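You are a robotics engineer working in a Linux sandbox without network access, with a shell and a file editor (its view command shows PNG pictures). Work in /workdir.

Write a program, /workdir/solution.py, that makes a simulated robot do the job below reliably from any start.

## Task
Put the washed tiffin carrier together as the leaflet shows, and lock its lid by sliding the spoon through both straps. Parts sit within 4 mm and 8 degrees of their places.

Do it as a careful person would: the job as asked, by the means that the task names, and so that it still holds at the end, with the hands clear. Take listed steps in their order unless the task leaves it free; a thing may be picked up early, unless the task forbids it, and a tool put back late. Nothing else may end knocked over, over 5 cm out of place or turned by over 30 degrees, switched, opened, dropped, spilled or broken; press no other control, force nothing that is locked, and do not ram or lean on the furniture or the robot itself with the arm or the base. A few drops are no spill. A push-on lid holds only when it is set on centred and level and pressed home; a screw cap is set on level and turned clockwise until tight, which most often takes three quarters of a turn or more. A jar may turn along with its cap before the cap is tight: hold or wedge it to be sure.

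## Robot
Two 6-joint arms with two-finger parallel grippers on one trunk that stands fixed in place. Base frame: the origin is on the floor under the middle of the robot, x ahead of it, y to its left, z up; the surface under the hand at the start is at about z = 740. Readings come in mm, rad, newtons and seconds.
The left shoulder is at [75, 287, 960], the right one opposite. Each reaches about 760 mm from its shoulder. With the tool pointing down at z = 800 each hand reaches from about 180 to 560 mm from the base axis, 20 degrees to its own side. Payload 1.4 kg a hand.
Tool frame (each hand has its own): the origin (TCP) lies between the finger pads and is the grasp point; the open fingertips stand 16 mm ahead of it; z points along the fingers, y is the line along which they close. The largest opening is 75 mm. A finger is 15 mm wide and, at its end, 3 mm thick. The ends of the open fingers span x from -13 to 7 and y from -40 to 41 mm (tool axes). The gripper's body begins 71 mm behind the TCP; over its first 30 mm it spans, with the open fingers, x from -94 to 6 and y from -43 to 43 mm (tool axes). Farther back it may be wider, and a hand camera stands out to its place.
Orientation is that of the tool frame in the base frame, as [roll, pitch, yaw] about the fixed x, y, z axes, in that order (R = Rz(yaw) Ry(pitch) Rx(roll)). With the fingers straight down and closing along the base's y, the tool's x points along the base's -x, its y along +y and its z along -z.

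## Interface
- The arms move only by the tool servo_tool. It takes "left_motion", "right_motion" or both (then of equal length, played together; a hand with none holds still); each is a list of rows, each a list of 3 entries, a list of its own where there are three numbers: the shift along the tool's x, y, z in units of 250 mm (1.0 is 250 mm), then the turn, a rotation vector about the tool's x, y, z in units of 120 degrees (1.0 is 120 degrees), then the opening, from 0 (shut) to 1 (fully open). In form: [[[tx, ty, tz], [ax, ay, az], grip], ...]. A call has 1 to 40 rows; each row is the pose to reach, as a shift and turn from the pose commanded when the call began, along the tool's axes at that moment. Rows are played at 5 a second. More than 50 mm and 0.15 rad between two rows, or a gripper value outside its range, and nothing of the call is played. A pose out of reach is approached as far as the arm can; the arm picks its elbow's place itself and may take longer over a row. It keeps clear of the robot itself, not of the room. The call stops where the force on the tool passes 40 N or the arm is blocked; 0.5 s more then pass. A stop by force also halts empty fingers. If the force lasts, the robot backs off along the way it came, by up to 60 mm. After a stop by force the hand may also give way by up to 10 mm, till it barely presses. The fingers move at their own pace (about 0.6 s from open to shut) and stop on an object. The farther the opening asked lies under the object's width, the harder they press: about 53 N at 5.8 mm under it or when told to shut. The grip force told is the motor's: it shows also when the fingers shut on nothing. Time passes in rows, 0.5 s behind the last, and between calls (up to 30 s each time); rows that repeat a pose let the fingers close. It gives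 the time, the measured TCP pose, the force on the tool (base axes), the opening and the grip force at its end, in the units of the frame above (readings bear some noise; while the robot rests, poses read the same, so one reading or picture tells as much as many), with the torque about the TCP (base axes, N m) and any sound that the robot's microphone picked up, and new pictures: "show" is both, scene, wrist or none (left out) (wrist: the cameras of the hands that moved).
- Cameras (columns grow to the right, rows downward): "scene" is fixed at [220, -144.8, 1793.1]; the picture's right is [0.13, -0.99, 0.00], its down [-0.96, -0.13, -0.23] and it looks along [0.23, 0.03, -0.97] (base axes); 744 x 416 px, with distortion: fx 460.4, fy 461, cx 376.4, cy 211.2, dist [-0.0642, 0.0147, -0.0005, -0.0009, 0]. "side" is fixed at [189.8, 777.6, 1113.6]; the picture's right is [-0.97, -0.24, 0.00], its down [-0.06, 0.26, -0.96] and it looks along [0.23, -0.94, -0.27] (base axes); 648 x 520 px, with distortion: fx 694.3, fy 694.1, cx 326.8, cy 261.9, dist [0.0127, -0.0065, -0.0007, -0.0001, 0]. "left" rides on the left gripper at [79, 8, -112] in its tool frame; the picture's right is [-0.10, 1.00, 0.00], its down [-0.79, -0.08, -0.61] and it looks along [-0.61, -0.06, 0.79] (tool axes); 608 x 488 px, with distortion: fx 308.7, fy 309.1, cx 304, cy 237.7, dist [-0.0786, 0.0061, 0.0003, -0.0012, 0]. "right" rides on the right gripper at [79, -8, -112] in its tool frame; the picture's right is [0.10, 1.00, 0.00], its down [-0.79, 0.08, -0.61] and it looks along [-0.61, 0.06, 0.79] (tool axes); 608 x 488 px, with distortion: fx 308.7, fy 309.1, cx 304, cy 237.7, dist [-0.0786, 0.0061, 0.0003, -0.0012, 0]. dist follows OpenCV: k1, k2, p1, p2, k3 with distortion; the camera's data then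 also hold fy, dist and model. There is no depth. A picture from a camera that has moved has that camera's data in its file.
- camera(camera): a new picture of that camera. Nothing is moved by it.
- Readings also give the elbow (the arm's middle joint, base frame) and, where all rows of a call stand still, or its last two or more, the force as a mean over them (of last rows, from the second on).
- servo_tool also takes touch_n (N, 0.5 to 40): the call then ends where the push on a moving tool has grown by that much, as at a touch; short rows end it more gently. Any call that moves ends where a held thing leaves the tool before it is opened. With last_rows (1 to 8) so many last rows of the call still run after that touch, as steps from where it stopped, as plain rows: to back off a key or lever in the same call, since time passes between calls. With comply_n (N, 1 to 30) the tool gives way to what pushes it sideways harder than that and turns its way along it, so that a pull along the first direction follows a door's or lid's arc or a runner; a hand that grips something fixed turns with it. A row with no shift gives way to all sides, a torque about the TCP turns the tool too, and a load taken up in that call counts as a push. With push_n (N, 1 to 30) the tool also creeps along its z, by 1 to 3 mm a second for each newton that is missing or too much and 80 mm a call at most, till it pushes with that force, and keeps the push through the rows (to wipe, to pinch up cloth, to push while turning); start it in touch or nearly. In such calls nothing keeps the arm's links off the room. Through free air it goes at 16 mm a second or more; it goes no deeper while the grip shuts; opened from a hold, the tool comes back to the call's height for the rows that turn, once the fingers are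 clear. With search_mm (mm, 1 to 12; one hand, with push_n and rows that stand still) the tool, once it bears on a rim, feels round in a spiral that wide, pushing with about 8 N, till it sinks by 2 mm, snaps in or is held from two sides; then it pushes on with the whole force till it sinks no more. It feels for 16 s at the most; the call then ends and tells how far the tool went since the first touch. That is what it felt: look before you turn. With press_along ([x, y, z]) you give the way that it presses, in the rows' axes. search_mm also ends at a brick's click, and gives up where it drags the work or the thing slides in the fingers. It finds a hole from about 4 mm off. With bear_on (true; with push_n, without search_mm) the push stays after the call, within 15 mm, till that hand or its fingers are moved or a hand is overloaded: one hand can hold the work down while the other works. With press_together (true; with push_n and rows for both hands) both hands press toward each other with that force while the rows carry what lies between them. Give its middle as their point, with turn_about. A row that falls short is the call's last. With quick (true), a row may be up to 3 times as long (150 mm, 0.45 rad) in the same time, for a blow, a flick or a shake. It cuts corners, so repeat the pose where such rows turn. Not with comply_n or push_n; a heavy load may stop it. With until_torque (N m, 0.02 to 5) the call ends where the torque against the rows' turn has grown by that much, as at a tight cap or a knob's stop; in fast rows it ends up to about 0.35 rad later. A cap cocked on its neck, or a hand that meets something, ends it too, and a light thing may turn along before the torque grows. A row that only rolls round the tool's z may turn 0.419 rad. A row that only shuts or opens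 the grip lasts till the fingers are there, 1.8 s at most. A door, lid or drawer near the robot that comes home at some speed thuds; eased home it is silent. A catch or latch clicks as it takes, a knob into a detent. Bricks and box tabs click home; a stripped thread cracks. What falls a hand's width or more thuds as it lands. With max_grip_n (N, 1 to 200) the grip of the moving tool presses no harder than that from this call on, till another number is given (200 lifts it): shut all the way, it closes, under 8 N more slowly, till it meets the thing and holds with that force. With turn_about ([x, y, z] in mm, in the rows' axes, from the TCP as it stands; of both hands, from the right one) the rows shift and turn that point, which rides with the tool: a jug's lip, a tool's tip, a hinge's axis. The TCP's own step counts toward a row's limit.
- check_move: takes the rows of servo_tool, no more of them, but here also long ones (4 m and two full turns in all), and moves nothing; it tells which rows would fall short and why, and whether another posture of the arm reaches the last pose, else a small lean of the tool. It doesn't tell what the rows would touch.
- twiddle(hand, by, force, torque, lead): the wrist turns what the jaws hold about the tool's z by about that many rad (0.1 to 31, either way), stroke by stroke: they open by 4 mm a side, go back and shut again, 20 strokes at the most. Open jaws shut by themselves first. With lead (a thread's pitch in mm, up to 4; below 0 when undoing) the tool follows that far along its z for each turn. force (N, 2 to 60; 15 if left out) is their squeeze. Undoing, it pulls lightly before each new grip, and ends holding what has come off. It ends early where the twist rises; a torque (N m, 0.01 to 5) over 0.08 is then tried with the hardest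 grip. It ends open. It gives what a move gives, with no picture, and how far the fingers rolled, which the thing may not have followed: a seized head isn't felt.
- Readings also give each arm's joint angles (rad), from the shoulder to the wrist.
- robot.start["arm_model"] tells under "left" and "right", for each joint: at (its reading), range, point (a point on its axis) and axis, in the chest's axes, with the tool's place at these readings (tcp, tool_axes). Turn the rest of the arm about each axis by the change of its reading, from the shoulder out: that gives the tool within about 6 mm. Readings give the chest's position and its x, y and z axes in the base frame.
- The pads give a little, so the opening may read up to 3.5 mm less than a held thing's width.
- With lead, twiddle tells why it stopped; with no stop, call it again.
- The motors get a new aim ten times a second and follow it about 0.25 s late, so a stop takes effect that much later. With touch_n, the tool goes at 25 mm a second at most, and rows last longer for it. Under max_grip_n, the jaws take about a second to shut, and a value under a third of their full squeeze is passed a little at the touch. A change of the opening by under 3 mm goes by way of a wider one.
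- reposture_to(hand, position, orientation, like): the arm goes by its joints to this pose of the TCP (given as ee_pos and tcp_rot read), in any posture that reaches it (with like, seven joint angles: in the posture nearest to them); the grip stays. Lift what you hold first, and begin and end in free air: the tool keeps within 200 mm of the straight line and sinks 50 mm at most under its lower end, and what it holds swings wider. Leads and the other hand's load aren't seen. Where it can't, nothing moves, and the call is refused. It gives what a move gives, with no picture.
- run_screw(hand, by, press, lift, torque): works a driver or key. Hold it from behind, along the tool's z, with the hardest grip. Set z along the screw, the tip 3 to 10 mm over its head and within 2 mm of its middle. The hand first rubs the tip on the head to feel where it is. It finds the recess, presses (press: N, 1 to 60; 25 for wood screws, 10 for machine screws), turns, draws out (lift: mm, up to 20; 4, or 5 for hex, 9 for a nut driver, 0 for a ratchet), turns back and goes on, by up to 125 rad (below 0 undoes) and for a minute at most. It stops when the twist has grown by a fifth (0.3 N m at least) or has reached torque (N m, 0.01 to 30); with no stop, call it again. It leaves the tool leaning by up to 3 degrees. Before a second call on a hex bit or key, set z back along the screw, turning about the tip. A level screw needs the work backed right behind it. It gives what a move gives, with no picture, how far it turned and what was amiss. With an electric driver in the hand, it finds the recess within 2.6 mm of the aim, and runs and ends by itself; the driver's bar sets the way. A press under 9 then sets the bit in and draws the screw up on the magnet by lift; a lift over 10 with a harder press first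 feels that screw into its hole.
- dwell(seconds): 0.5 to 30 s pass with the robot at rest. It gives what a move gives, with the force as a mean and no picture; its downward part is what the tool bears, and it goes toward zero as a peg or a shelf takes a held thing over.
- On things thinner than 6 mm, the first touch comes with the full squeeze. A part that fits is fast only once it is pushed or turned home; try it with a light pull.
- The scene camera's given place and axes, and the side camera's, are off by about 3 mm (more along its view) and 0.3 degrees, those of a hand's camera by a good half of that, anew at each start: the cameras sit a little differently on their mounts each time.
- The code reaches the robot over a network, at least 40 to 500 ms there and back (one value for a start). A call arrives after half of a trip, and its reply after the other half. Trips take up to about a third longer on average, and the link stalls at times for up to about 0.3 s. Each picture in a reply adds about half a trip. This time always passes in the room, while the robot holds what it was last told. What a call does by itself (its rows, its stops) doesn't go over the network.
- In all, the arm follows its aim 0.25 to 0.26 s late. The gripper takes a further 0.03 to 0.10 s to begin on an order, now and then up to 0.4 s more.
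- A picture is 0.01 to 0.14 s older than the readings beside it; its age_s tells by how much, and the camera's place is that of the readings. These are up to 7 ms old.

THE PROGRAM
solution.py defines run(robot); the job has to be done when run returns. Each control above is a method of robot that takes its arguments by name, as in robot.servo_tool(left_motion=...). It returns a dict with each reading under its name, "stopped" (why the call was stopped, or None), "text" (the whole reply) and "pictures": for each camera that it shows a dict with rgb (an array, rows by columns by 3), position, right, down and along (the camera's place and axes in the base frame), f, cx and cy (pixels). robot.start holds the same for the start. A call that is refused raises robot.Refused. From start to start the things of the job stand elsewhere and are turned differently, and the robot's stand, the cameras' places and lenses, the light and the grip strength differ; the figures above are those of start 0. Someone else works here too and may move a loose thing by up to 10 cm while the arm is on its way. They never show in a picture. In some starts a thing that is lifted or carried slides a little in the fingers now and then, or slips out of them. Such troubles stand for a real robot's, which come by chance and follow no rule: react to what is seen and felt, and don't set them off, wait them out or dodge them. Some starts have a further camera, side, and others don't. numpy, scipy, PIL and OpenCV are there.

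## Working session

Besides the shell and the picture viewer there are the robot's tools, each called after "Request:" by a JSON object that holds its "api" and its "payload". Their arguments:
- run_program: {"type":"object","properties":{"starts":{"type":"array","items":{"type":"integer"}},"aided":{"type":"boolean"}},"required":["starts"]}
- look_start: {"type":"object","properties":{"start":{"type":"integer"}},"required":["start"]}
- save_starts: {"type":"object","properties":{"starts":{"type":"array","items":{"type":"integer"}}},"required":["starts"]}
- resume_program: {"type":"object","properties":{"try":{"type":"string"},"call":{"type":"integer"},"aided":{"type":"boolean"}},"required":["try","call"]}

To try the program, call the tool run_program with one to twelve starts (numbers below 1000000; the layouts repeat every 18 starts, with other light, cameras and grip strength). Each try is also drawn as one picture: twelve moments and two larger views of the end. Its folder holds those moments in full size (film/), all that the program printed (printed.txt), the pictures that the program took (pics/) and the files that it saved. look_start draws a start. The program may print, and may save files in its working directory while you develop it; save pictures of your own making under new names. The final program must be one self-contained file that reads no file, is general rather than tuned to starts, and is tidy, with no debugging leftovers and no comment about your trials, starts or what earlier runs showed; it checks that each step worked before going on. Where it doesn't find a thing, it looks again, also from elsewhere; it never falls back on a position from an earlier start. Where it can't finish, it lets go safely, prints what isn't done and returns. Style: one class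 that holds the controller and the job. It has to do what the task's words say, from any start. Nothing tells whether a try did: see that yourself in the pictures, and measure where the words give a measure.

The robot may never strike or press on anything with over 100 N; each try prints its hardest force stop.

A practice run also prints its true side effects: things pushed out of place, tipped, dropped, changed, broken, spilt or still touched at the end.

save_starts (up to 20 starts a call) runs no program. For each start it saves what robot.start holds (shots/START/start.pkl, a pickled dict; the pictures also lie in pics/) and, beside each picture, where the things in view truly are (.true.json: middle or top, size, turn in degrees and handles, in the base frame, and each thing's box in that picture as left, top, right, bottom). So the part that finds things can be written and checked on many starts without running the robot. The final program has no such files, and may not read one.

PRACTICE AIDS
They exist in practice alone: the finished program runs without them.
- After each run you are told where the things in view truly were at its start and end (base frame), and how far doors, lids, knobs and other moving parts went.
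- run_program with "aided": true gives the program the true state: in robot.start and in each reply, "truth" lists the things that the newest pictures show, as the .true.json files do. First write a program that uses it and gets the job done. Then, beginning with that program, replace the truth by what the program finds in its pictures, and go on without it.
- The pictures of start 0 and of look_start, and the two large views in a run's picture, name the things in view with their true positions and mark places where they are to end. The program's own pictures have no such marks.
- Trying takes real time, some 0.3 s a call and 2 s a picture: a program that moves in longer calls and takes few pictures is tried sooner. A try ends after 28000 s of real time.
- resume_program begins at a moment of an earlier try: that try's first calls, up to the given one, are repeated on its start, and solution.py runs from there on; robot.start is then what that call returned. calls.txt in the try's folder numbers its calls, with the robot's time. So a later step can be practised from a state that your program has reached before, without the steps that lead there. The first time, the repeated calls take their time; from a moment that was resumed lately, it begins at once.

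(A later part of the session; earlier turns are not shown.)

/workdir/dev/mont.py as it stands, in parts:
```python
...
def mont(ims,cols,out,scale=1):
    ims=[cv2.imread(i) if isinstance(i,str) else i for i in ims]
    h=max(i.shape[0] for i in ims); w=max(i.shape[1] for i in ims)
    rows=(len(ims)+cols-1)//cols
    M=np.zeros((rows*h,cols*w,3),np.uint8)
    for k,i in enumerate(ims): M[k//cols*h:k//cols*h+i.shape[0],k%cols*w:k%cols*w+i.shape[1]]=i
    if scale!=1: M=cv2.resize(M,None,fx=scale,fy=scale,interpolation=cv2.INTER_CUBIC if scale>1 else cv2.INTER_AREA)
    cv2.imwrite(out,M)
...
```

Request:
{"api": "run_program", "payload": {"starts": [400,401,402,403,404,405,406,407,408,409,410,411]}}

```text
start 400: the program ran to its end; ended at 685 s after 362 calls; force stops 0; side effects: none; picture: runs/057_start400/film.png
truly, at the start (base frame, mm): tiffin frame middle [487.0, -46.0, 820.0], turned 1.0 degrees; green tin middle [292.0, -336.0, 763.0], turned -93.0 degrees; yellow tin middle [439.0, 198.0, 763.0], turned 87.0 degrees; red tin middle [277.0, 147.0, 763.0], turned -6.0 degrees; rice rack middle [339.0, -50.0, 755.0], turned -88.0 degrees; divider middle [351.0, -189.0, 755.0], turned -148.0 degrees; sauce cup middle [488.0, -183.0, 754.0], turned 21.0 degrees; tiffin lid middle [468.0, -347.0, 762.0], turned -106.0 degrees; long spoon middle [248.0, -126.0, 757.0], turned -88.0 degrees; spoon rest middle [248.0, -123.0, 748.0], turned -88.0 degrees; thumb nut middle [256.0, 330.0, 748.0], turned -90.0 degrees; new washer middle [341.0, 325.0, 759.0], turned -90.0 degrees; knurled headgear middle [426.0, 315.0, 778.0], turned -90.0 degrees; tiffin leaflet middle [685.0, -100.0, 873.0], turned -90.0 degrees
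truly, at the end (base frame, mm): tiffin frame middle [467.0, -19.0, 820.0], turned -90.0 degrees; green tin middle [467.0, -19.0, 767.0], turned 90.0 degrees; yellow tin middle [467.0, -19.0, 809.0], turned 90.0 degrees; red tin middle [467.0, -19.0, 851.0], turned -90.0 degrees; rice rack middle [467.0, -19.0, 766.0], turned -178.0 degrees; divider middle [458.0, -12.0, 808.0], turned 149.0 degrees; sauce cup middle [466.0, -19.0, 849.0], turned -40.0 degrees; tiffin lid middle [467.0, -18.0, 890.0], turned -90.0 degrees; long spoon middle [466.0, -40.0, 881.0], turned -90.0 degrees; spoon rest middle [248.0, -123.0, 748.0], turned -88.0 degrees; cross handle middle [261.0, 575.0, 746.0], turned -75.0 degrees; thumb nut middle [256.0, 330.0, 748.0], turned -90.0 degrees; new washer middle [341.0, 325.0, 759.0], turned -90.0 degrees; scrap tray middle [391.0, 615.0, 753.0], turned -88.0 degrees; knurled headgear middle [426.0, 315.0, 778.0], turned -90.0 degrees

start 401: the program ran to its end; ended at 779 s after 374 calls; force stops 0; side effects: none; picture: runs/057_start401/film.png
truly, at the start (base frame, mm): tiffin frame middle [446.0, 0.0, 820.0], turned -90.0 degrees; green tin middle [290.0, -231.0, 763.0], turned -58.0 degrees; yellow tin middle [495.0, 237.0, 763.0], turned -107.0 degrees; red tin middle [286.0, 284.0, 763.0], turned 114.0 degrees; rice rack middle [322.0, 88.0, 755.0], turned -98.0 degrees; divider middle [309.0, -67.0, 755.0], turned 8.0 degrees; sauce cup middle [540.0, 32.0, 754.0], turned 100.0 degrees; tiffin lid middle [476.0, -168.0, 762.0], turned -2.0 degrees; long spoon middle [225.0, -4.0, 757.0], turned -94.0 degrees; spoon rest middle [225.0, -1.0, 748.0], turned -94.0 degrees; new washer middle [341.0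, 425.0, 759.0], turned -90.0 degrees; thumb nut middle [256.0, 430.0, 748.0], turned -90.0 degrees; knurled headgear middle [426.0, 415.0, 778.0], turned -90.0 degrees; tiffin leaflet middle [685.0, 0.0, 873.0], turned -90.0 degrees
truly, at the end (base frame, mm): tiffin frame middle [446.0, 0.0, 820.0], turned -90.0 degrees; green tin middle [445.0, 1.0, 767.0], turned 90.0 degrees; yellow tin middle [446.0, 0.0, 809.0], turned -90.0 degrees; red tin middle [445.0, 0.0, 851.0], turned -90.0 degrees; rice rack middle [444.0, -1.0, 766.0], turned -158.0 degrees; divider middle [446.0, -11.0, 808.0], turned -90.0 degrees; sauce cup middle [446.0, 0.0, 849.0], turned 40.0 degrees; tiffin lid middle [447.0, -1.0, 890.0], turned -90.0 degrees; long spoon middle [446.0, -21.0, 881.0], turned -90.0 degrees; spoon rest middle [225.0, -1.0, 748.0], turned -94.0 degrees; thumb nut middle [256.0, 430.0, 748.0], turned -90.0 degrees; cross handle middle [261.0, 675.0, 746.0], turned -75.0 degrees; new washer middle [341.0, 425.0, 759.0], turned -90.0 degrees; knurled headgear middle [426.0, 415.0, 778.0], turned -90.0 degrees
Trying again: the left hand did not get there: the robot is in its own way.

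start 402: the program ran to its end; ended at 784 s after 367 calls; force stops 0; side effects: none; picture: runs/057_start402/film.png
truly, at the start (base frame, mm): tiffin frame middle [533.0, -137.0, 820.0], turned -95.0 degrees; green tin middle [328.0, -411.0, 763.0], turned -174.0 degrees; yellow tin middle [497.0, 85.0, 763.0], turned 87.0 degrees; red tin middle [327.0, 118.0, 763.0], turned -110.0 degrees; rice rack middle [387.0, -85.0, 755.0], turned -88.0 degrees; divider middle [394.0, -244.0, 755.0], turned -41.0 degrees; sauce cup middle [552.0, -268.0, 754.0], turned -43.0 degrees; tiffin lid middle [523.0, -388.0, 762.0], turned 7.0 degrees; long spoon middle [287.0, -148.0, 757.0], turned -93.0 degrees; spoon rest middle [287.0, -145.0, 748.0], turned -93.0 degrees; thumb nut middle [306.0, 280.0, 748.0], turned -90.0 degrees; new washer middle [391.0, 275.0, 759.0], turned -90.0 degrees; knurled headgear middle [476.0, 265.0, 778.0], turned -90.0 degrees
truly, at the end (base frame, mm): tiffin frame middle [412.0, -33.0, 820.0], turned -91.0 degrees; green tin middle [413.0, -34.0, 767.0], turned -90.0 degrees; yellow tin middle [413.0, -34.0, 809.0], turned 89.0 degrees; red tin middle [412.0, -33.0, 851.0], turned -90.0 degrees; rice rack middle [411.0, -35.0, 766.0], turned -108.0 degrees; divider middle [413.0, -45.0, 808.0], turned -90.0 degrees; sauce cup middle [412.0, -34.0, 849.0], turned -90.0 degrees; tiffin lid middle [411.0, -32.0, 890.0], turned 89.0 degrees; long spoon middle [412.0, -55.0, 881.0], turned -91.0 degrees; spoon rest middle [287.0, -145.0, 748.0], turned -93.0 degrees; cross handle middle [311.0, 525.0, 746.0], turned -75.0 degrees; thumb nut middle [306.0, 280.0, 748.0], turned -90.0 degrees; scrap tray middle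 [441.0, 565.0, 753.0], turned -88.0 degrees

start 403: the program ran to its end; ended at 700 s after 367 calls; force stops 0; side effects: none; picture: runs/057_start403/film.png
truly, at the start (base frame, mm): tiffin frame middle [542.0, -80.0, 820.0], turned -91.0 degrees; green tin middle [338.0, -406.0, 763.0], turned 143.0 degrees; yellow tin middle [500.0, 149.0, 763.0], turned -96.0 degrees; red tin middle [335.0, 141.0, 763.0], turned 122.0 degrees; rice rack middle [420.0, -128.0, 755.0], turned -90.0 degrees; divider middle [359.0, -249.0, 755.0], turned -91.0 degrees; sauce cup middle [509.0, -244.0, 754.0], turned -124.0 degrees; tiffin lid middle [539.0, -381.0, 762.0], turned -6.0 degrees; long spoon middle [269.0, -119.0, 757.0], turned -95.0 degrees; spoon rest middle [269.0, -116.0, 748.0], turned -95.0 degrees; thumb nut middle [306.0, 280.0, 748.0], turned -90.0 degrees; new washer middle [391.0, 275.0, 759.0], turned -90.0 degrees; knurled headgear middle [476.0, 265.0, 778.0], turned -90.0 degrees
truly, at the end (base frame, mm): tiffin frame middle [426.0, 2.0, 820.0], turned -89.0 degrees; green tin middle [425.0, 3.0, 767.0], turned -89.0 degrees; yellow tin middle [427.0, 2.0, 809.0], turned -89.0 degrees; red tin middle [427.0, 2.0, 851.0], turned 91.0 degrees; rice rack middle [424.0, 3.0, 766.0], turned -90.0 degrees; divider middle [425.0, -9.0, 808.0], turned -89.0 degrees; sauce cup middle [426.0, 3.0, 849.0], turned 146.0 degrees; tiffin lid middle [426.0, 2.0, 890.0], turned 91.0 degrees; long spoon middle [426.0, -19.0, 881.0], turned -89.0 degrees; spoon rest middle [269.0, -116.0, 748.0], turned -95.0 degrees; cross handle middle [311.0, 525.0, 746.0], turned -75.0 degrees; thumb nut middle [306.0, 280.0, 748.0], turned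 -90.0 degrees; scrap tray middle [441.0, 565.0, 753.0], turned -88.0 degrees

start 404: the program ran to its end; ended at 795 s after 406 calls; force stops 0; side effects: none; picture: runs/057_start404/film.png
truly, at the start (base frame, mm): tiffin frame middle [567.0, -133.0, 820.0], turned -84.0 degrees; green tin middle [359.0, -391.0, 763.0], turned -154.0 degrees; yellow tin middle [559.0, 84.0, 763.0], turned 76.0 degrees; red tin middle [391.0, 138.0, 763.0], turned 113.0 degrees; rice rack middle [421.0, -101.0, 755.0], turned -91.0 degrees; divider middle [417.0, -238.0, 755.0], turned -36.0 degrees; sauce cup middle [539.0, -304.0, 754.0], turned 130.0 degrees; tiffin lid middle [737.0, -349.0, 762.0], turned -8.0 degrees; long spoon middle [312.0, -132.0, 757.0], turned -92.0 degrees; spoon rest middle [312.0, -129.0, 748.0], turned -92.0 degrees; thumb nut middle [356.0, 280.0, 748.0], turned -90.0 degrees; new washer middle [441.0, 275.0, 759.0], turned -90.0 degrees; knurled headgear middle [526.0, 265.0, 778.0], turned -90.0 degrees
truly, at the end (base frame, mm): tiffin frame middle [427.0, -22.0, 820.0], turned -89.0 degrees; green tin middle [426.0, -23.0, 767.0], turned -89.0 degrees; yellow tin middle [427.0, -21.0, 809.0], turned 91.0 degrees; red tin middle [426.0, -23.0, 851.0], turned 91.0 degrees; rice rack middle [426.0, -21.0, 766.0], turned -160.0 degrees; divider middle [427.0, -33.0, 808.0], turned -90.0 degrees; sauce cup middle [427.0, -23.0, 849.0], turned 55.0 degrees; tiffin lid middle [427.0, -22.0, 890.0], turned 91.0 degrees; long spoon middle [426.0, -43.0, 881.0], turned -89.0 degrees; spoon rest middle [312.0, -129.0, 748.0], turned -92.0 degrees; cross handle middle [361.0, 525.0, 746.0], turned -75.0 degrees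; thumb nut middle [356.0, 280.0, 748.0], turned -90.0 degrees

start 405: the program ran to its end; ended at 763 s after 394 calls; force stops 0; side effects: none; picture: runs/057_start405/film.png
truly, at the start (base frame, mm): tiffin frame middle [625.0, -170.0, 820.0], turned 135.0 degrees; green tin middle [442.0, -325.0, 763.0], turned -56.0 degrees; yellow tin middle [581.0, 205.0, 763.0], turned -85.0 degrees; red tin middle [407.0, 175.0, 763.0], turned -123.0 degrees; rice rack middle [466.0, -29.0, 755.0], turned -89.0 degrees; divider middle [600.0, 50.0, 755.0], turned 75.0 degrees; sauce cup middle [451.0, -172.0, 754.0], turned -122.0 degrees; tiffin lid middle [626.0, -329.0, 762.0], turned 4.0 degrees; long spoon middle [370.0, -87.0, 757.0], turned -96.0 degrees; spoon rest middle [371.0, -84.0, 748.0], turned -96.0 degrees; thumb nut middle [406.0, 330.0, 748.0], turned -90.0 degrees; new washer middle [491.0, 325.0, 759.0], turned -90.0 degrees; knurled headgear middle [576.0, 315.0, 778.0], turned -90.0 degrees
truly, at the end (base frame, mm): tiffin frame middle [462.0, 1.0, 820.0], turned 90.0 degrees; green tin middle [462.0, 1.0, 767.0], turned 90.0 degrees; yellow tin middle [461.0, 1.0, 809.0], turned -90.0 degrees; red tin middle [462.0, 1.0, 851.0], turned 90.0 degrees; rice rack middle [461.0, 1.0, 766.0], turned -175.0 degrees; divider middle [452.0, 8.0, 808.0], turned 150.0 degrees; sauce cup middle [462.0, 3.0, 849.0], turned 176.0 degrees; tiffin lid middle [462.0, 2.0, 890.0], turned 90.0 degrees; long spoon middle [462.0, -19.0, 881.0], turned -90.0 degrees; spoon rest middle [371.0, -84.0, 748.0], turned -96.0 degrees; cross handle middle [411.0, 575.0, 746.0], turned -75.0 degrees; thumb nut middle [406.0, 330.0, 748.0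], turned -90.0 degrees

start 406: the program ran to its end; ended at 842 s after 400 calls; force stops 0; side effects: none; picture: runs/057_start406/film.png
truly, at the start (base frame, mm): tiffin frame middle [526.0, 59.0, 820.0], turned 168.0 degrees; green tin middle [298.0, -299.0, 763.0], turned -18.0 degrees; yellow tin middle [481.0, 264.0, 763.0], turned -179.0 degrees; red tin middle [296.0, 205.0, 763.0], turned -131.0 degrees; rice rack middle [373.0, 16.0, 755.0], turned -85.0 degrees; divider middle [374.0, -153.0, 755.0], turned -10.0 degrees; sauce cup middle [525.0, -128.0, 754.0], turned -118.0 degrees; tiffin lid middle [512.0, -319.0, 762.0], turned 163.0 degrees; long spoon middle [270.0, -48.0, 757.0], turned -91.0 degrees; spoon rest middle [271.0, -45.0, 748.0], turned -91.0 degrees; thumb nut middle [306.0, 380.0, 748.0], turned -90.0 degrees; new washer middle [391.0, 375.0, 759.0], turned -90.0 degrees; knurled headgear middle [476.0, 365.0, 778.0], turned -90.0 degrees; tiffin leaflet middle [735.0, -50.0, 873.0], turned -90.0 degrees
truly, at the end (base frame, mm): tiffin frame middle [425.0, -19.0, 820.0], turned -90.0 degrees; green tin middle [426.0, -18.0, 767.0], turned 91.0 degrees; yellow tin middle [425.0, -20.0, 809.0], turned 91.0 degrees; red tin middle [426.0, -18.0, 851.0], turned 91.0 degrees; rice rack middle [426.0, -20.0, 766.0], turned -130.0 degrees; divider middle [437.0, -12.0, 808.0], turned 31.0 degrees; sauce cup middle [425.0, -19.0, 849.0], turned -134.0 degrees; tiffin lid middle [425.0, -18.0, 890.0], turned 91.0 degrees; long spoon middle [426.0, -40.0, 881.0], turned -90.0 degrees; spoon rest middle [271.0, -45.0, 748.0], turned -91.0 degrees; thumb nut middle [306.0, 380.0, 748.0], turned -90.0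 degrees; cross handle middle [311.0, 625.0, 746.0], turned -75.0 degrees; new washer middle [391.0, 375.0, 759.0], turned -90.0 degrees

start 407: the program ran to its end; ended at 772 s after 402 calls; force stops 0; side effects: none; picture: runs/057_start407/film.png
truly, at the start (base frame, mm): tiffin frame middle [533.0, 20.0, 820.0], turned 153.0 degrees; green tin middle [335.0, -244.0, 763.0], turned -3.0 degrees; yellow tin middle [519.0, 207.0, 763.0], turned -6.0 degrees; red tin middle [321.0, 196.0, 763.0], turned -65.0 degrees; rice rack middle [369.0, 28.0, 755.0], turned -89.0 degrees; divider middle [379.0, -92.0, 755.0], turned 171.0 degrees; sauce cup middle [576.0, -173.0, 754.0], turned 62.0 degrees; tiffin lid middle [536.0, -300.0, 762.0], turned 1.0 degrees; long spoon middle [269.0, -46.0, 757.0], turned -90.0 degrees; spoon rest middle [269.0, -43.0, 748.0], turned -90.0 degrees; thumb nut middle [306.0, 380.0, 748.0], turned -90.0 degrees; new washer middle [391.0, 375.0, 759.0], turned -90.0 degrees; knurled headgear middle [476.0, 365.0, 778.0], turned -90.0 degrees; bell cover middle [546.0, 450.0, 760.0], turned -90.0 degrees
truly, at the end (base frame, mm): tiffin frame middle [426.0, -21.0, 820.0], turned 90.0 degrees; green tin middle [425.0, -21.0, 767.0], turned 90.0 degrees; yellow tin middle [426.0, -20.0, 809.0], turned -89.0 degrees; red tin middle [426.0, -22.0, 851.0], turned -90.0 degrees; rice rack middle [425.0, -21.0, 766.0], turned -117.0 degrees; divider middle [417.0, -14.0, 808.0], turned 150.0 degrees; sauce cup middle [426.0, -22.0, 849.0], turned -1.0 degrees; tiffin lid middle [426.0, -21.0, 890.0], turned -89.0 degrees; long spoon middle [425.0, -43.0, 881.0], turned -89.0 degrees; spoon rest middle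 [269.0, -43.0, 748.0], turned -90.0 degrees; thumb nut middle [306.0, 380.0, 748.0], turned -90.0 degrees; cross handle middle [311.0, 625.0, 746.0], turned -75.0 degrees; new washer middle [391.0, 375.0, 759.0], turned -90.0 degrees

start 408: the program ran to its end; ended at 809 s after 398 calls; force stops 0; side effects: none; picture: runs/057_start408/film.png
truly, at the start (base frame, mm): tiffin frame middle [521.0, -59.0, 820.0], turned -106.0 degrees; green tin middle [330.0, -340.0, 763.0], turned -33.0 degrees; yellow tin middle [503.0, 173.0, 763.0], turned 90.0 degrees; red tin middle [331.0, 177.0, 763.0], turned -72.0 degrees; rice rack middle [384.0, 7.0, 755.0], turned -89.0 degrees; divider middle [378.0, -165.0, 755.0], turned 80.0 degrees; sauce cup middle [527.0, -182.0, 754.0], turned 157.0 degrees; tiffin lid middle [531.0, -305.0, 762.0], turned -8.0 degrees; long spoon middle [288.0, -37.0, 757.0], turned -88.0 degrees; spoon rest middle [288.0, -34.0, 748.0], turned -88.0 degrees; thumb nut middle [306.0, 330.0, 748.0], turned -90.0 degrees; new washer middle [391.0, 325.0, 759.0], turned -90.0 degrees; knurled headgear middle [476.0, 315.0, 778.0], turned -90.0 degrees; bell cover middle [546.0, 400.0, 760.0], turned -90.0 degrees
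truly, at the end (base frame, mm): tiffin frame middle [421.0, -20.0, 820.0], turned -90.0 degrees; green tin middle [421.0, -20.0, 767.0], turned 90.0 degrees; yellow tin middle [421.0, -19.0, 809.0], turned 90.0 degrees; red tin middle [422.0, -20.0, 851.0], turned -90.0 degrees; rice rack middle [422.0, -20.0, 766.0], turned 179.0 degrees; divider middle [432.0, -11.0, 808.0], turned 30.0 degrees; sauce cup middle [421.0, -19.0, 849.0], turned 125.0 degrees; tiffin lid middle [421.0, -19.0, 890.0], turned -90.0 degrees; long spoon middle [421.0, -40.0, 881.0], turned -90.0 degrees; spoon rest middle [288.0, -34.0, 748.0], turned -88.0 degrees; cross handle middle [311.0, 575.0, 746.0], turned -75.0 degrees; thumb nut middle [306.0, 330.0, 748.0], turned -90.0 degrees; new washer middle [391.0, 325.0, 759.0], turned -90.0 degrees; scrap tray middle [441.0, 615.0, 753.0], turned -88.0 degrees

start 409: the program ran to its end; ended at 957 s after 433 calls; force stops 0; side effects: none; picture: runs/057_start409/film.png
truly, at the start (base frame, mm): tiffin frame middle [596.0, 137.0, 820.0], turned 165.0 degrees; green tin middle [395.0, -188.0, 763.0], turned -11.0 degrees; yellow tin middle [570.0, 301.0, 763.0], turned 175.0 degrees; red tin middle [406.0, 343.0, 763.0], turned -97.0 degrees; rice rack middle [447.0, 91.0, 755.0], turned -81.0 degrees; divider middle [439.0, -47.0, 755.0], turned -24.0 degrees; sauce cup middle [545.0, -23.0, 754.0], turned 100.0 degrees; tiffin lid middle [593.0, -193.0, 762.0], turned 9.0 degrees; long spoon middle [314.0, 72.0, 757.0], turned -88.0 degrees; spoon rest middle [314.0, 75.0, 748.0], turned -88.0 degrees; thumb nut middle [356.0, 480.0, 748.0], turned -90.0 degrees; new washer middle [441.0, 475.0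, 759.0], turned -90.0 degrees; knurled headgear middle [526.0, 465.0, 778.0], turned -90.0 degrees
truly, at the end (base frame, mm): tiffin frame middle [458.0, -38.0, 820.0], turned 90.0 degrees; green tin middle [457.0, -39.0, 767.0], turned 90.0 degrees; yellow tin middle [458.0, -39.0, 809.0], turned 90.0 degrees; red tin middle [457.0, -37.0, 851.0], turned 90.0 degrees; rice rack middle [457.0, -40.0, 766.0], turned -95.0 degrees; divider middle [458.0, -49.0, 808.0], turned -90.0 degrees; sauce cup middle [458.0, -37.0, 849.0], turned 70.0 degrees; tiffin lid middle [458.0, -38.0, 890.0], turned 90.0 degrees; long spoon middle [458.0, -60.0, 881.0], turned -90.0 degrees; thumb nut middle [356.0, 480.0, 748.0], turned -90.0 degrees; spoon rest middle [314.0, 75.0, 748.0], turned -88.0 degrees; new washer middle [441.0, 475.0, 759.0], turned -90.0 degrees; cross handle middle [361.0, 725.0, 746.0], turned -75.0 degrees

start 410: the program ran to its end; ended at 803 s after 420 calls; force stops 0; side effects: none; picture: runs/057_start410/film.png
truly, at the start (base frame, mm): tiffin frame middle [593.0, -138.0, 820.0], turned 73.0 degrees; green tin middle [373.0, -311.0, 763.0], turned 9.0 degrees; yellow tin middle [572.0, 172.0, 763.0], turned -24.0 degrees; red tin middle [382.0, 185.0, 763.0], turned -113.0 degrees; rice rack middle [426.0, 0.0, 755.0], turned -104.0 degrees; divider middle [444.0, -148.0, 755.0], turned 179.0 degrees; sauce cup middle [620.0, 25.0, 754.0], turned -23.0 degrees; tiffin lid middle [564.0, -324.0, 762.0], turned 22.0 degrees; long spoon middle [316.0, -120.0, 757.0], turned -92.0 degrees; spoon rest middle [317.0, -117.0, 748.0], turned -92.0 degrees; thumb nut middle [356.0, 330.0, 748.0], turned -90.0 degrees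; new washer middle [441.0, 325.0, 759.0], turned -90.0 degrees; knurled headgear middle [526.0, 315.0, 778.0], turned -90.0 degrees
truly, at the end (base frame, mm): tiffin frame middle [415.0, -20.0, 820.0], turned 91.0 degrees; green tin middle [416.0, -19.0, 767.0], turned 91.0 degrees; yellow tin middle [415.0, -20.0, 809.0], turned -89.0 degrees; red tin middle [415.0, -19.0, 851.0], turned -89.0 degrees; rice rack middle [416.0, -19.0, 766.0], turned 164.0 degrees; divider middle [405.0, -14.0, 808.0], turned 151.0 degrees; sauce cup middle [416.0, -20.0, 849.0], turned -66.0 degrees; tiffin lid middle [417.0, -19.0, 890.0], turned 91.0 degrees; long spoon middle [415.0, -41.0, 881.0], turned -89.0 degrees; spoon rest middle [317.0, -117.0, 748.0], turned -92.0 degrees; cross handle middle [361.0, 575.0, 746.0], turned -75.0 degrees; thumb nut middle [356.0, 330.0, 748.0], turned -90.0 degrees

start 411: the program ran to its end; ended at 924 s after 453 calls; force stops 0; side effects: none; picture: runs/057_start411/film.png
truly, at the start (base frame, mm): tiffin frame middle [538.0, -106.0, 820.0], turned -97.0 degrees; green tin middle [340.0, -338.0, 763.0], turned -7.0 degrees; yellow tin middle [520.0, 81.0, 763.0], turned 2.0 degrees; red tin middle [342.0, 183.0, 763.0], turned -58.0 degrees; rice rack middle [368.0, -57.0, 755.0], turned -90.0 degrees; divider middle [413.0, -190.0, 755.0], turned -21.0 degrees; sauce cup middle [520.0, -223.0, 754.0], turned -96.0 degrees; tiffin lid middle [514.0, -326.0, 762.0], turned 2.0 degrees; long spoon middle [284.0, -101.0, 757.0], turned -90.0 degrees; spoon rest middle [284.0, -98.0, 748.0], turned -90.0 degrees; thumb nut middle [306.0, 330.0, 748.0], turned -90.0 degrees; new washer middle [391.0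, 325.0, 759.0], turned -90.0 degrees; knurled headgear middle [476.0, 315.0, 778.0], turned -90.0 degrees; tiffin leaflet middle [710.0, -85.0, 873.0], turned -90.0 degrees
truly, at the end (base frame, mm): tiffin frame middle [430.0, -24.0, 820.0], turned -90.0 degrees; green tin middle [429.0, -25.0, 767.0], turned 90.0 degrees; yellow tin middle [430.0, -25.0, 809.0], turned -90.0 degrees; red tin middle [430.0, -24.0, 851.0], turned -89.0 degrees; rice rack middle [429.0, -24.0, 766.0], turned 179.0 degrees; divider middle [430.0, -36.0, 808.0], turned -89.0 degrees; sauce cup middle [430.0, -25.0, 849.0], turned 171.0 degrees; tiffin lid middle [431.0, -25.0, 890.0], turned -90.0 degrees; long spoon middle [431.0, -45.0, 881.0], turned -90.0 degrees; spoon rest middle [284.0, -98.0, 748.0], turned -90.0 degrees; cross handle middle [311.0, 575.0, 746.0], turned -75.0 degrees; thumb nut middle [306.0, 330.0, 748.0], turned -90.0 degrees; new washer middle [391.0, 325.0, 759.0], turned -90.0 degrees; scrap tray middle [441.0, 615.0, 753.0], turned -88.0 degrees
Trying again: the left hand did not get there: stopped in row 10 (left hand): the held thing left the tool; the commanded pose is now the measured one.
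Trying again: the fingers do not get round the yellow.
```

```bash
cd /workdir && cat dev/ends.py; python3 dev/ends.py 057; ls runs/057_start401 runs/057_start401/pics | head -20; grep -n -i -B6 -A6 "reposture" runs/057_start401/calls.txt | head -50
```

```text
import sys,glob,cv2,numpy as np
sys.path.insert(0,'/workdir/dev'); from mont import mont
ims=[]
for d in sorted(glob.glob(f'/workdir/runs/{sys.argv[1]}*')):
    best=None
    for f in sorted(glob.glob(d+'/pics/*left.png'))[-1:]:
        im=cv2.imread(f); b,g,r=im.astype(int).transpose(2,0,1)
        m=(r>1.5*g)&(b>1.2*g)&(r>70); ys,xs=np.nonzero(m)
        w=np.ptp(np.percentile(xs,[3,97])) if len(xs) else 0
        if best is None or w>best[0]: best=(w,im,int(np.median(ys)),int(np.percentile(xs,[3,97]).mean()))
    _,im,y,x=best; y=np.clip(y-75,0,488-130); x=np.clip(x-170,0,608-340)
    c=cv2.resize(im[y:y+130,x:x+340],None,fx=2,fy=2,interpolation=cv2.INTER_CUBIC)
    cv2.putText(c,d.split('start')[1],(5,25),0,0.8,(0,255,255),2); ims.append(c)
mont(ims,2,'/workdir/v/ends.png')
runs/057_start401:
calls.txt
film
film.png
pics
printed.txt
solution.py

runs/057_start401/pics:
000_left.json
000_left.png
000_right.json
000_right.png
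000_scene.json
000_scene.png
000_side.json
000_side.png
005_scene.json
005_scene.png
009_left.json
49-49 132.1 s dwell
50-50 132.3 s camera
51-51 133.7 s servo_tool
52-52 135.2 s servo_tool
53-53 136.7 s servo_tool
54-54 140.1 s servo_tool
55:55 141.0 s reposture_to
56-56 142.5 s servo_tool
57-57 150.4 s servo_tool
58-58 151.5 s dwell
59-59 151.7 s camera
60-60 158.9 s servo_tool
61-61 160.0 s dwell
```

View /workdir/v/ends.png

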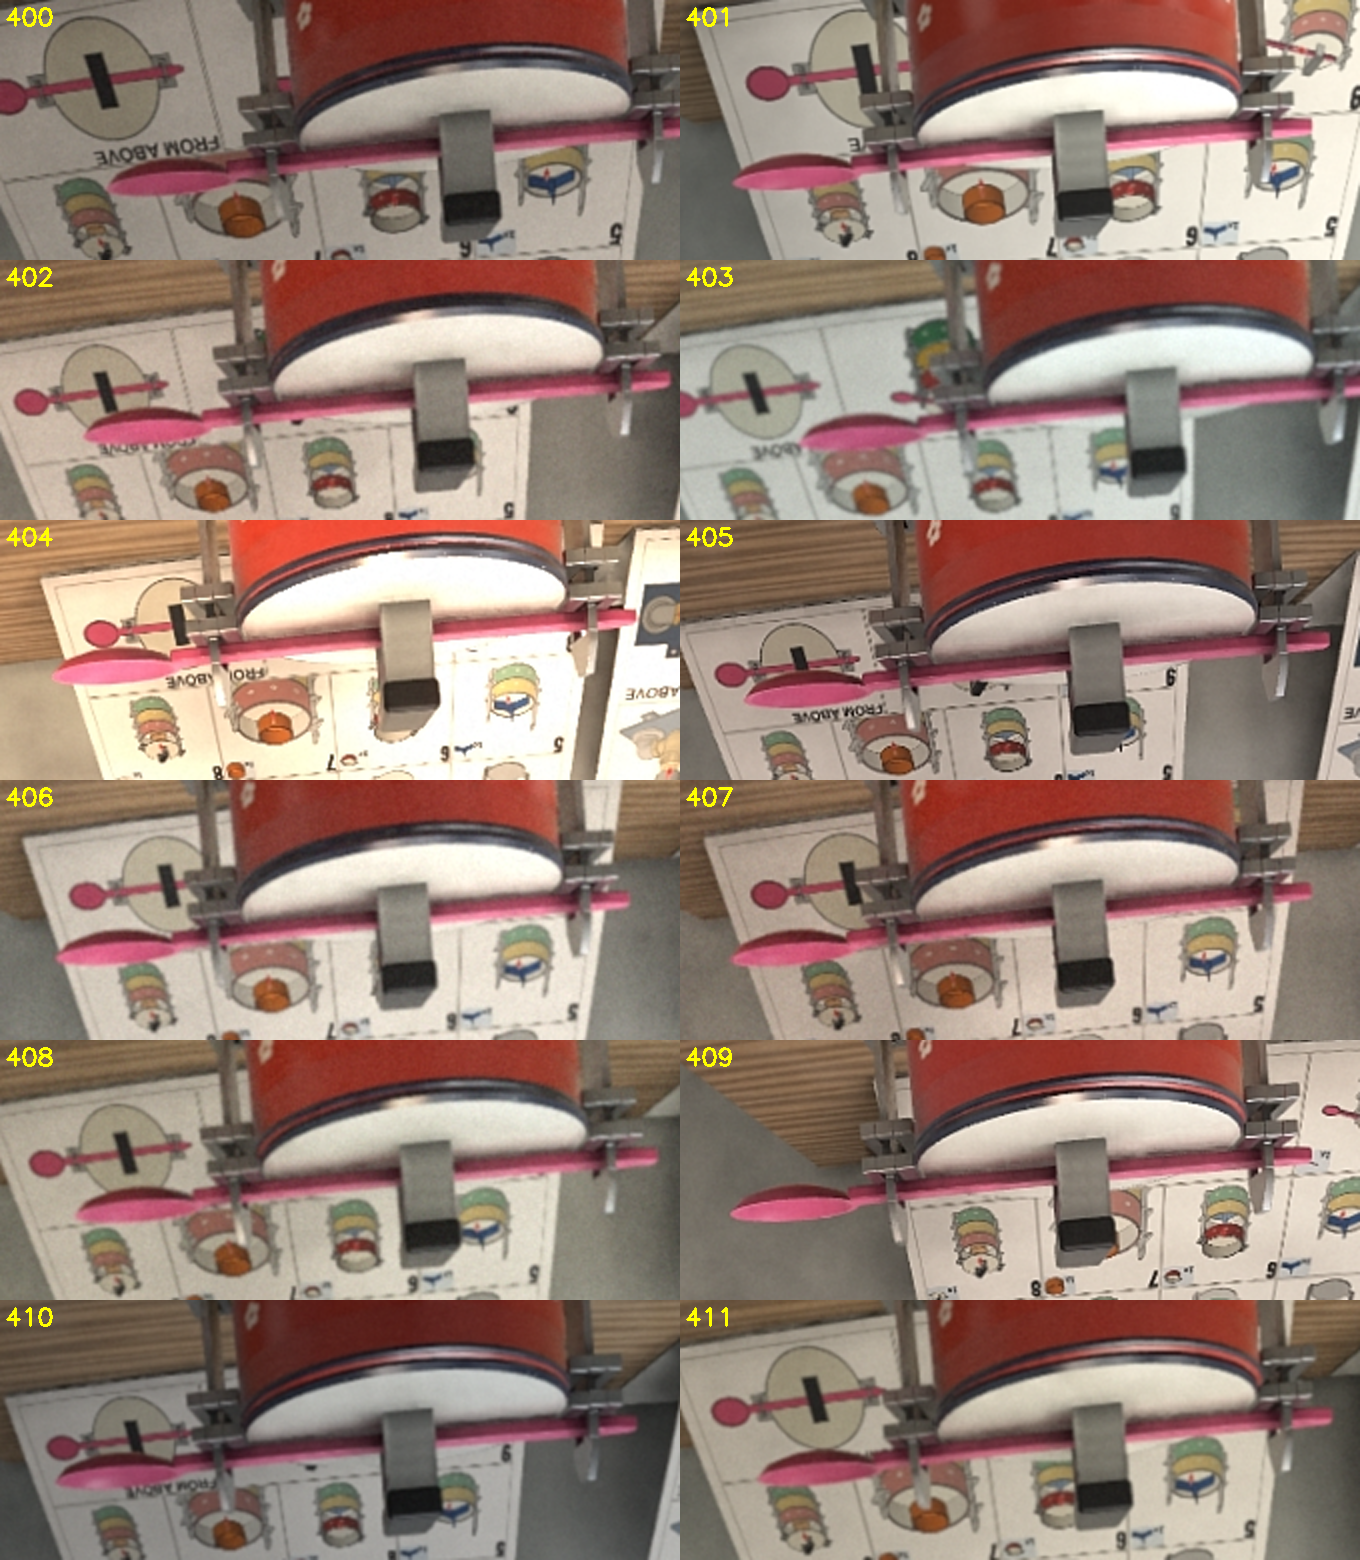

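```bash
cd /workdir && sed -n 25,62p runs/057_start401/calls.txt | tr '\n' ';'; echo; ls runs/057_start401/pics/*.png | xargs -n1 basename | sed -n 5,24p | tr '\n' ' '; echo; grep -n reposture runs/057_start411/calls.txt; ls runs/057_start411/pics/*.png | xargs -n1 basename | tr '\n' ' '
```

```text
25 69.8 s servo_tool;26 71.0 s dwell;27 71.2 s camera;28 76.5 s servo_tool;29 77.7 s dwell;30 77.8 s camera;31 79.2 s dwell;32 79.4 s camera;33 82.9 s servo_tool;34 85.4 s servo_tool;35 87.1 s servo_tool;36 90.2 s servo_tool;37 91.3 s dwell;38 91.5 s camera;39 97.6 s servo_tool;40 103.7 s servo_tool;41 104.9 s dwell;42 105.0 s camera;43 118.5 s servo_tool;44 119.7 s dwell;45 119.8 s camera;46 129.4 s servo_tool;47 130.6 s dwell;48 130.8 s camera;49 132.1 s dwell;50 132.3 s camera;51 133.7 s servo_tool;52 135.2 s servo_tool;53 136.7 s servo_tool;54 140.1 s servo_tool;55 141.0 s reposture_to;56 142.5 s servo_tool;57 150.4 s servo_tool;58 151.5 s dwell;59 151.7 s camera;60 158.9 s servo_tool;61 160.0 s dwell;62 160.2 s camera;
005_scene.png 009_left.png 014_right.png 020_left.png 022_scene.png 025_left.png 035_left.png 039_left.png 041_scene.png 049_left.png 055_right.png 059_scene.png 063_left.png 065_scene.png 076_scene.png 080_right.png 082_scene.png 085_right.png 091_right.png 096_right.png 
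175:175 374.4 s reposture_to
000_left.png 000_right.png 000_scene.png 000_side.png 006_scene.png 010_left.png 016_left.png 021_right.png 027_left.png 029_scene.png 032_left.png 040_left.png 044_left.png 046_scene.png 053_left.png 059_right.png 062_scene.png 065_right.png 077_right.png 081_right.png 083_scene.png 091_right.png 095_right.png 097_scene.png 100_right.png 108_right.png 112_right.png 116_right.png 123_right.png 126_right.png 131_right.png 134_right.png 140_right.png 148_right.png 151_right.png 153_scene.png 156_right.png 163_right.png 166_right.png 172_right.png 178_right.png 186_right.png 191_left.png 193_scene.png 196_left.png 210_scene.png 212_scene.png 215_right.png 217_scene.png 220_right.png 233_scene.png 236_left.png 238_scene.png 241_left.png 248_left.png 252_left.png 256_left.png 260_left.png 264_left.png 270_left.png 277_left.png 282_right.png 284_scene.png 287_right.png 292_right.png 295_right.png 301_right.png 310_right.png 316_right.png 320_left.png 322_scene.png 325_left.png 330_left.png 333_left.png 339_left.png 348_left.png 352_left.png 358_left.png 363_right.png 365_scene.png 368_right.png 375_right.png 378_right.png 384_right.png 389_right.png 397_right.png 400_right.png 402_scene.png 405_right.png 411_right.png 414_right.png 418_right.png 425_right.png 428_right.png 435_right.png 438_right.png 440_scene.png 443_right.png 450_right.png 454_right.png 456_left.png 459_right.png 461_left.png 468_right.png 470_left.png 474_right.png 476_left.png 480_right.png 482_left.png 485_right.png 487_left.png 491_left.png 493_right.png 
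```

View /workdir/runs/057_start401/film.png

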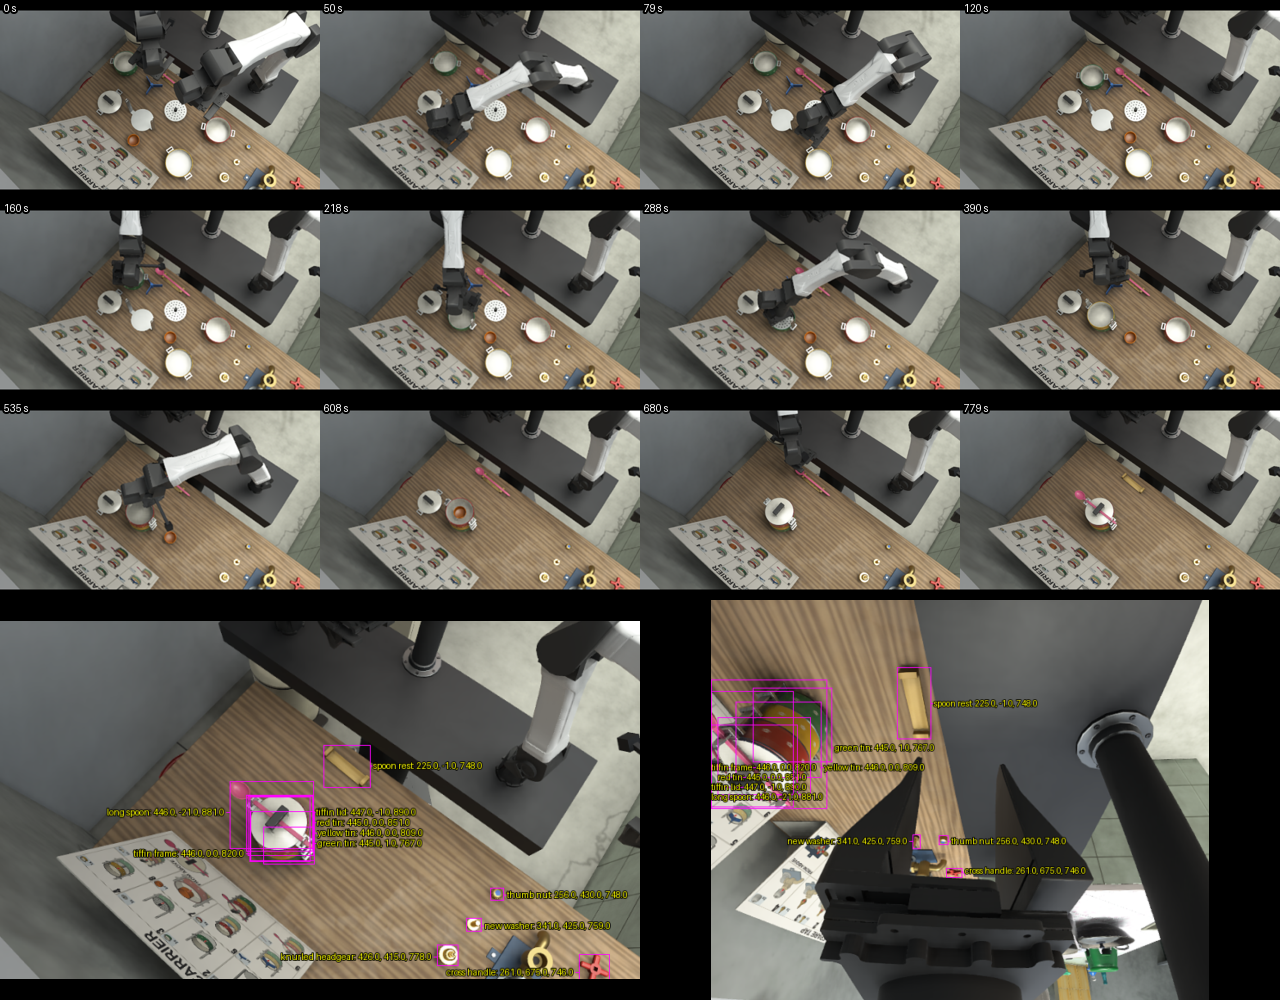

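```bash
cd /workdir && python3 - <<'E'
import sys,cv2
sys.path.insert(0,'dev'); from mont import mont
fs=['057_start401/pics/063_left','057_start401/pics/065_scene']+['057_start411/pics/'+n for n in '193_scene 196_left 210_scene 215_right 220_right 233_scene'.split()]
ims=[]
for f in fs:
    im=cv2.imread('runs/'+f+'.png'); im=cv2.resize(im,(640,400)); cv2.putText(im,f[9:],(5,20),0,0.6,(0,255,255),2); ims.append(im)
mont(ims,2,'v/a.png')
E
```

```text
(no output)
```

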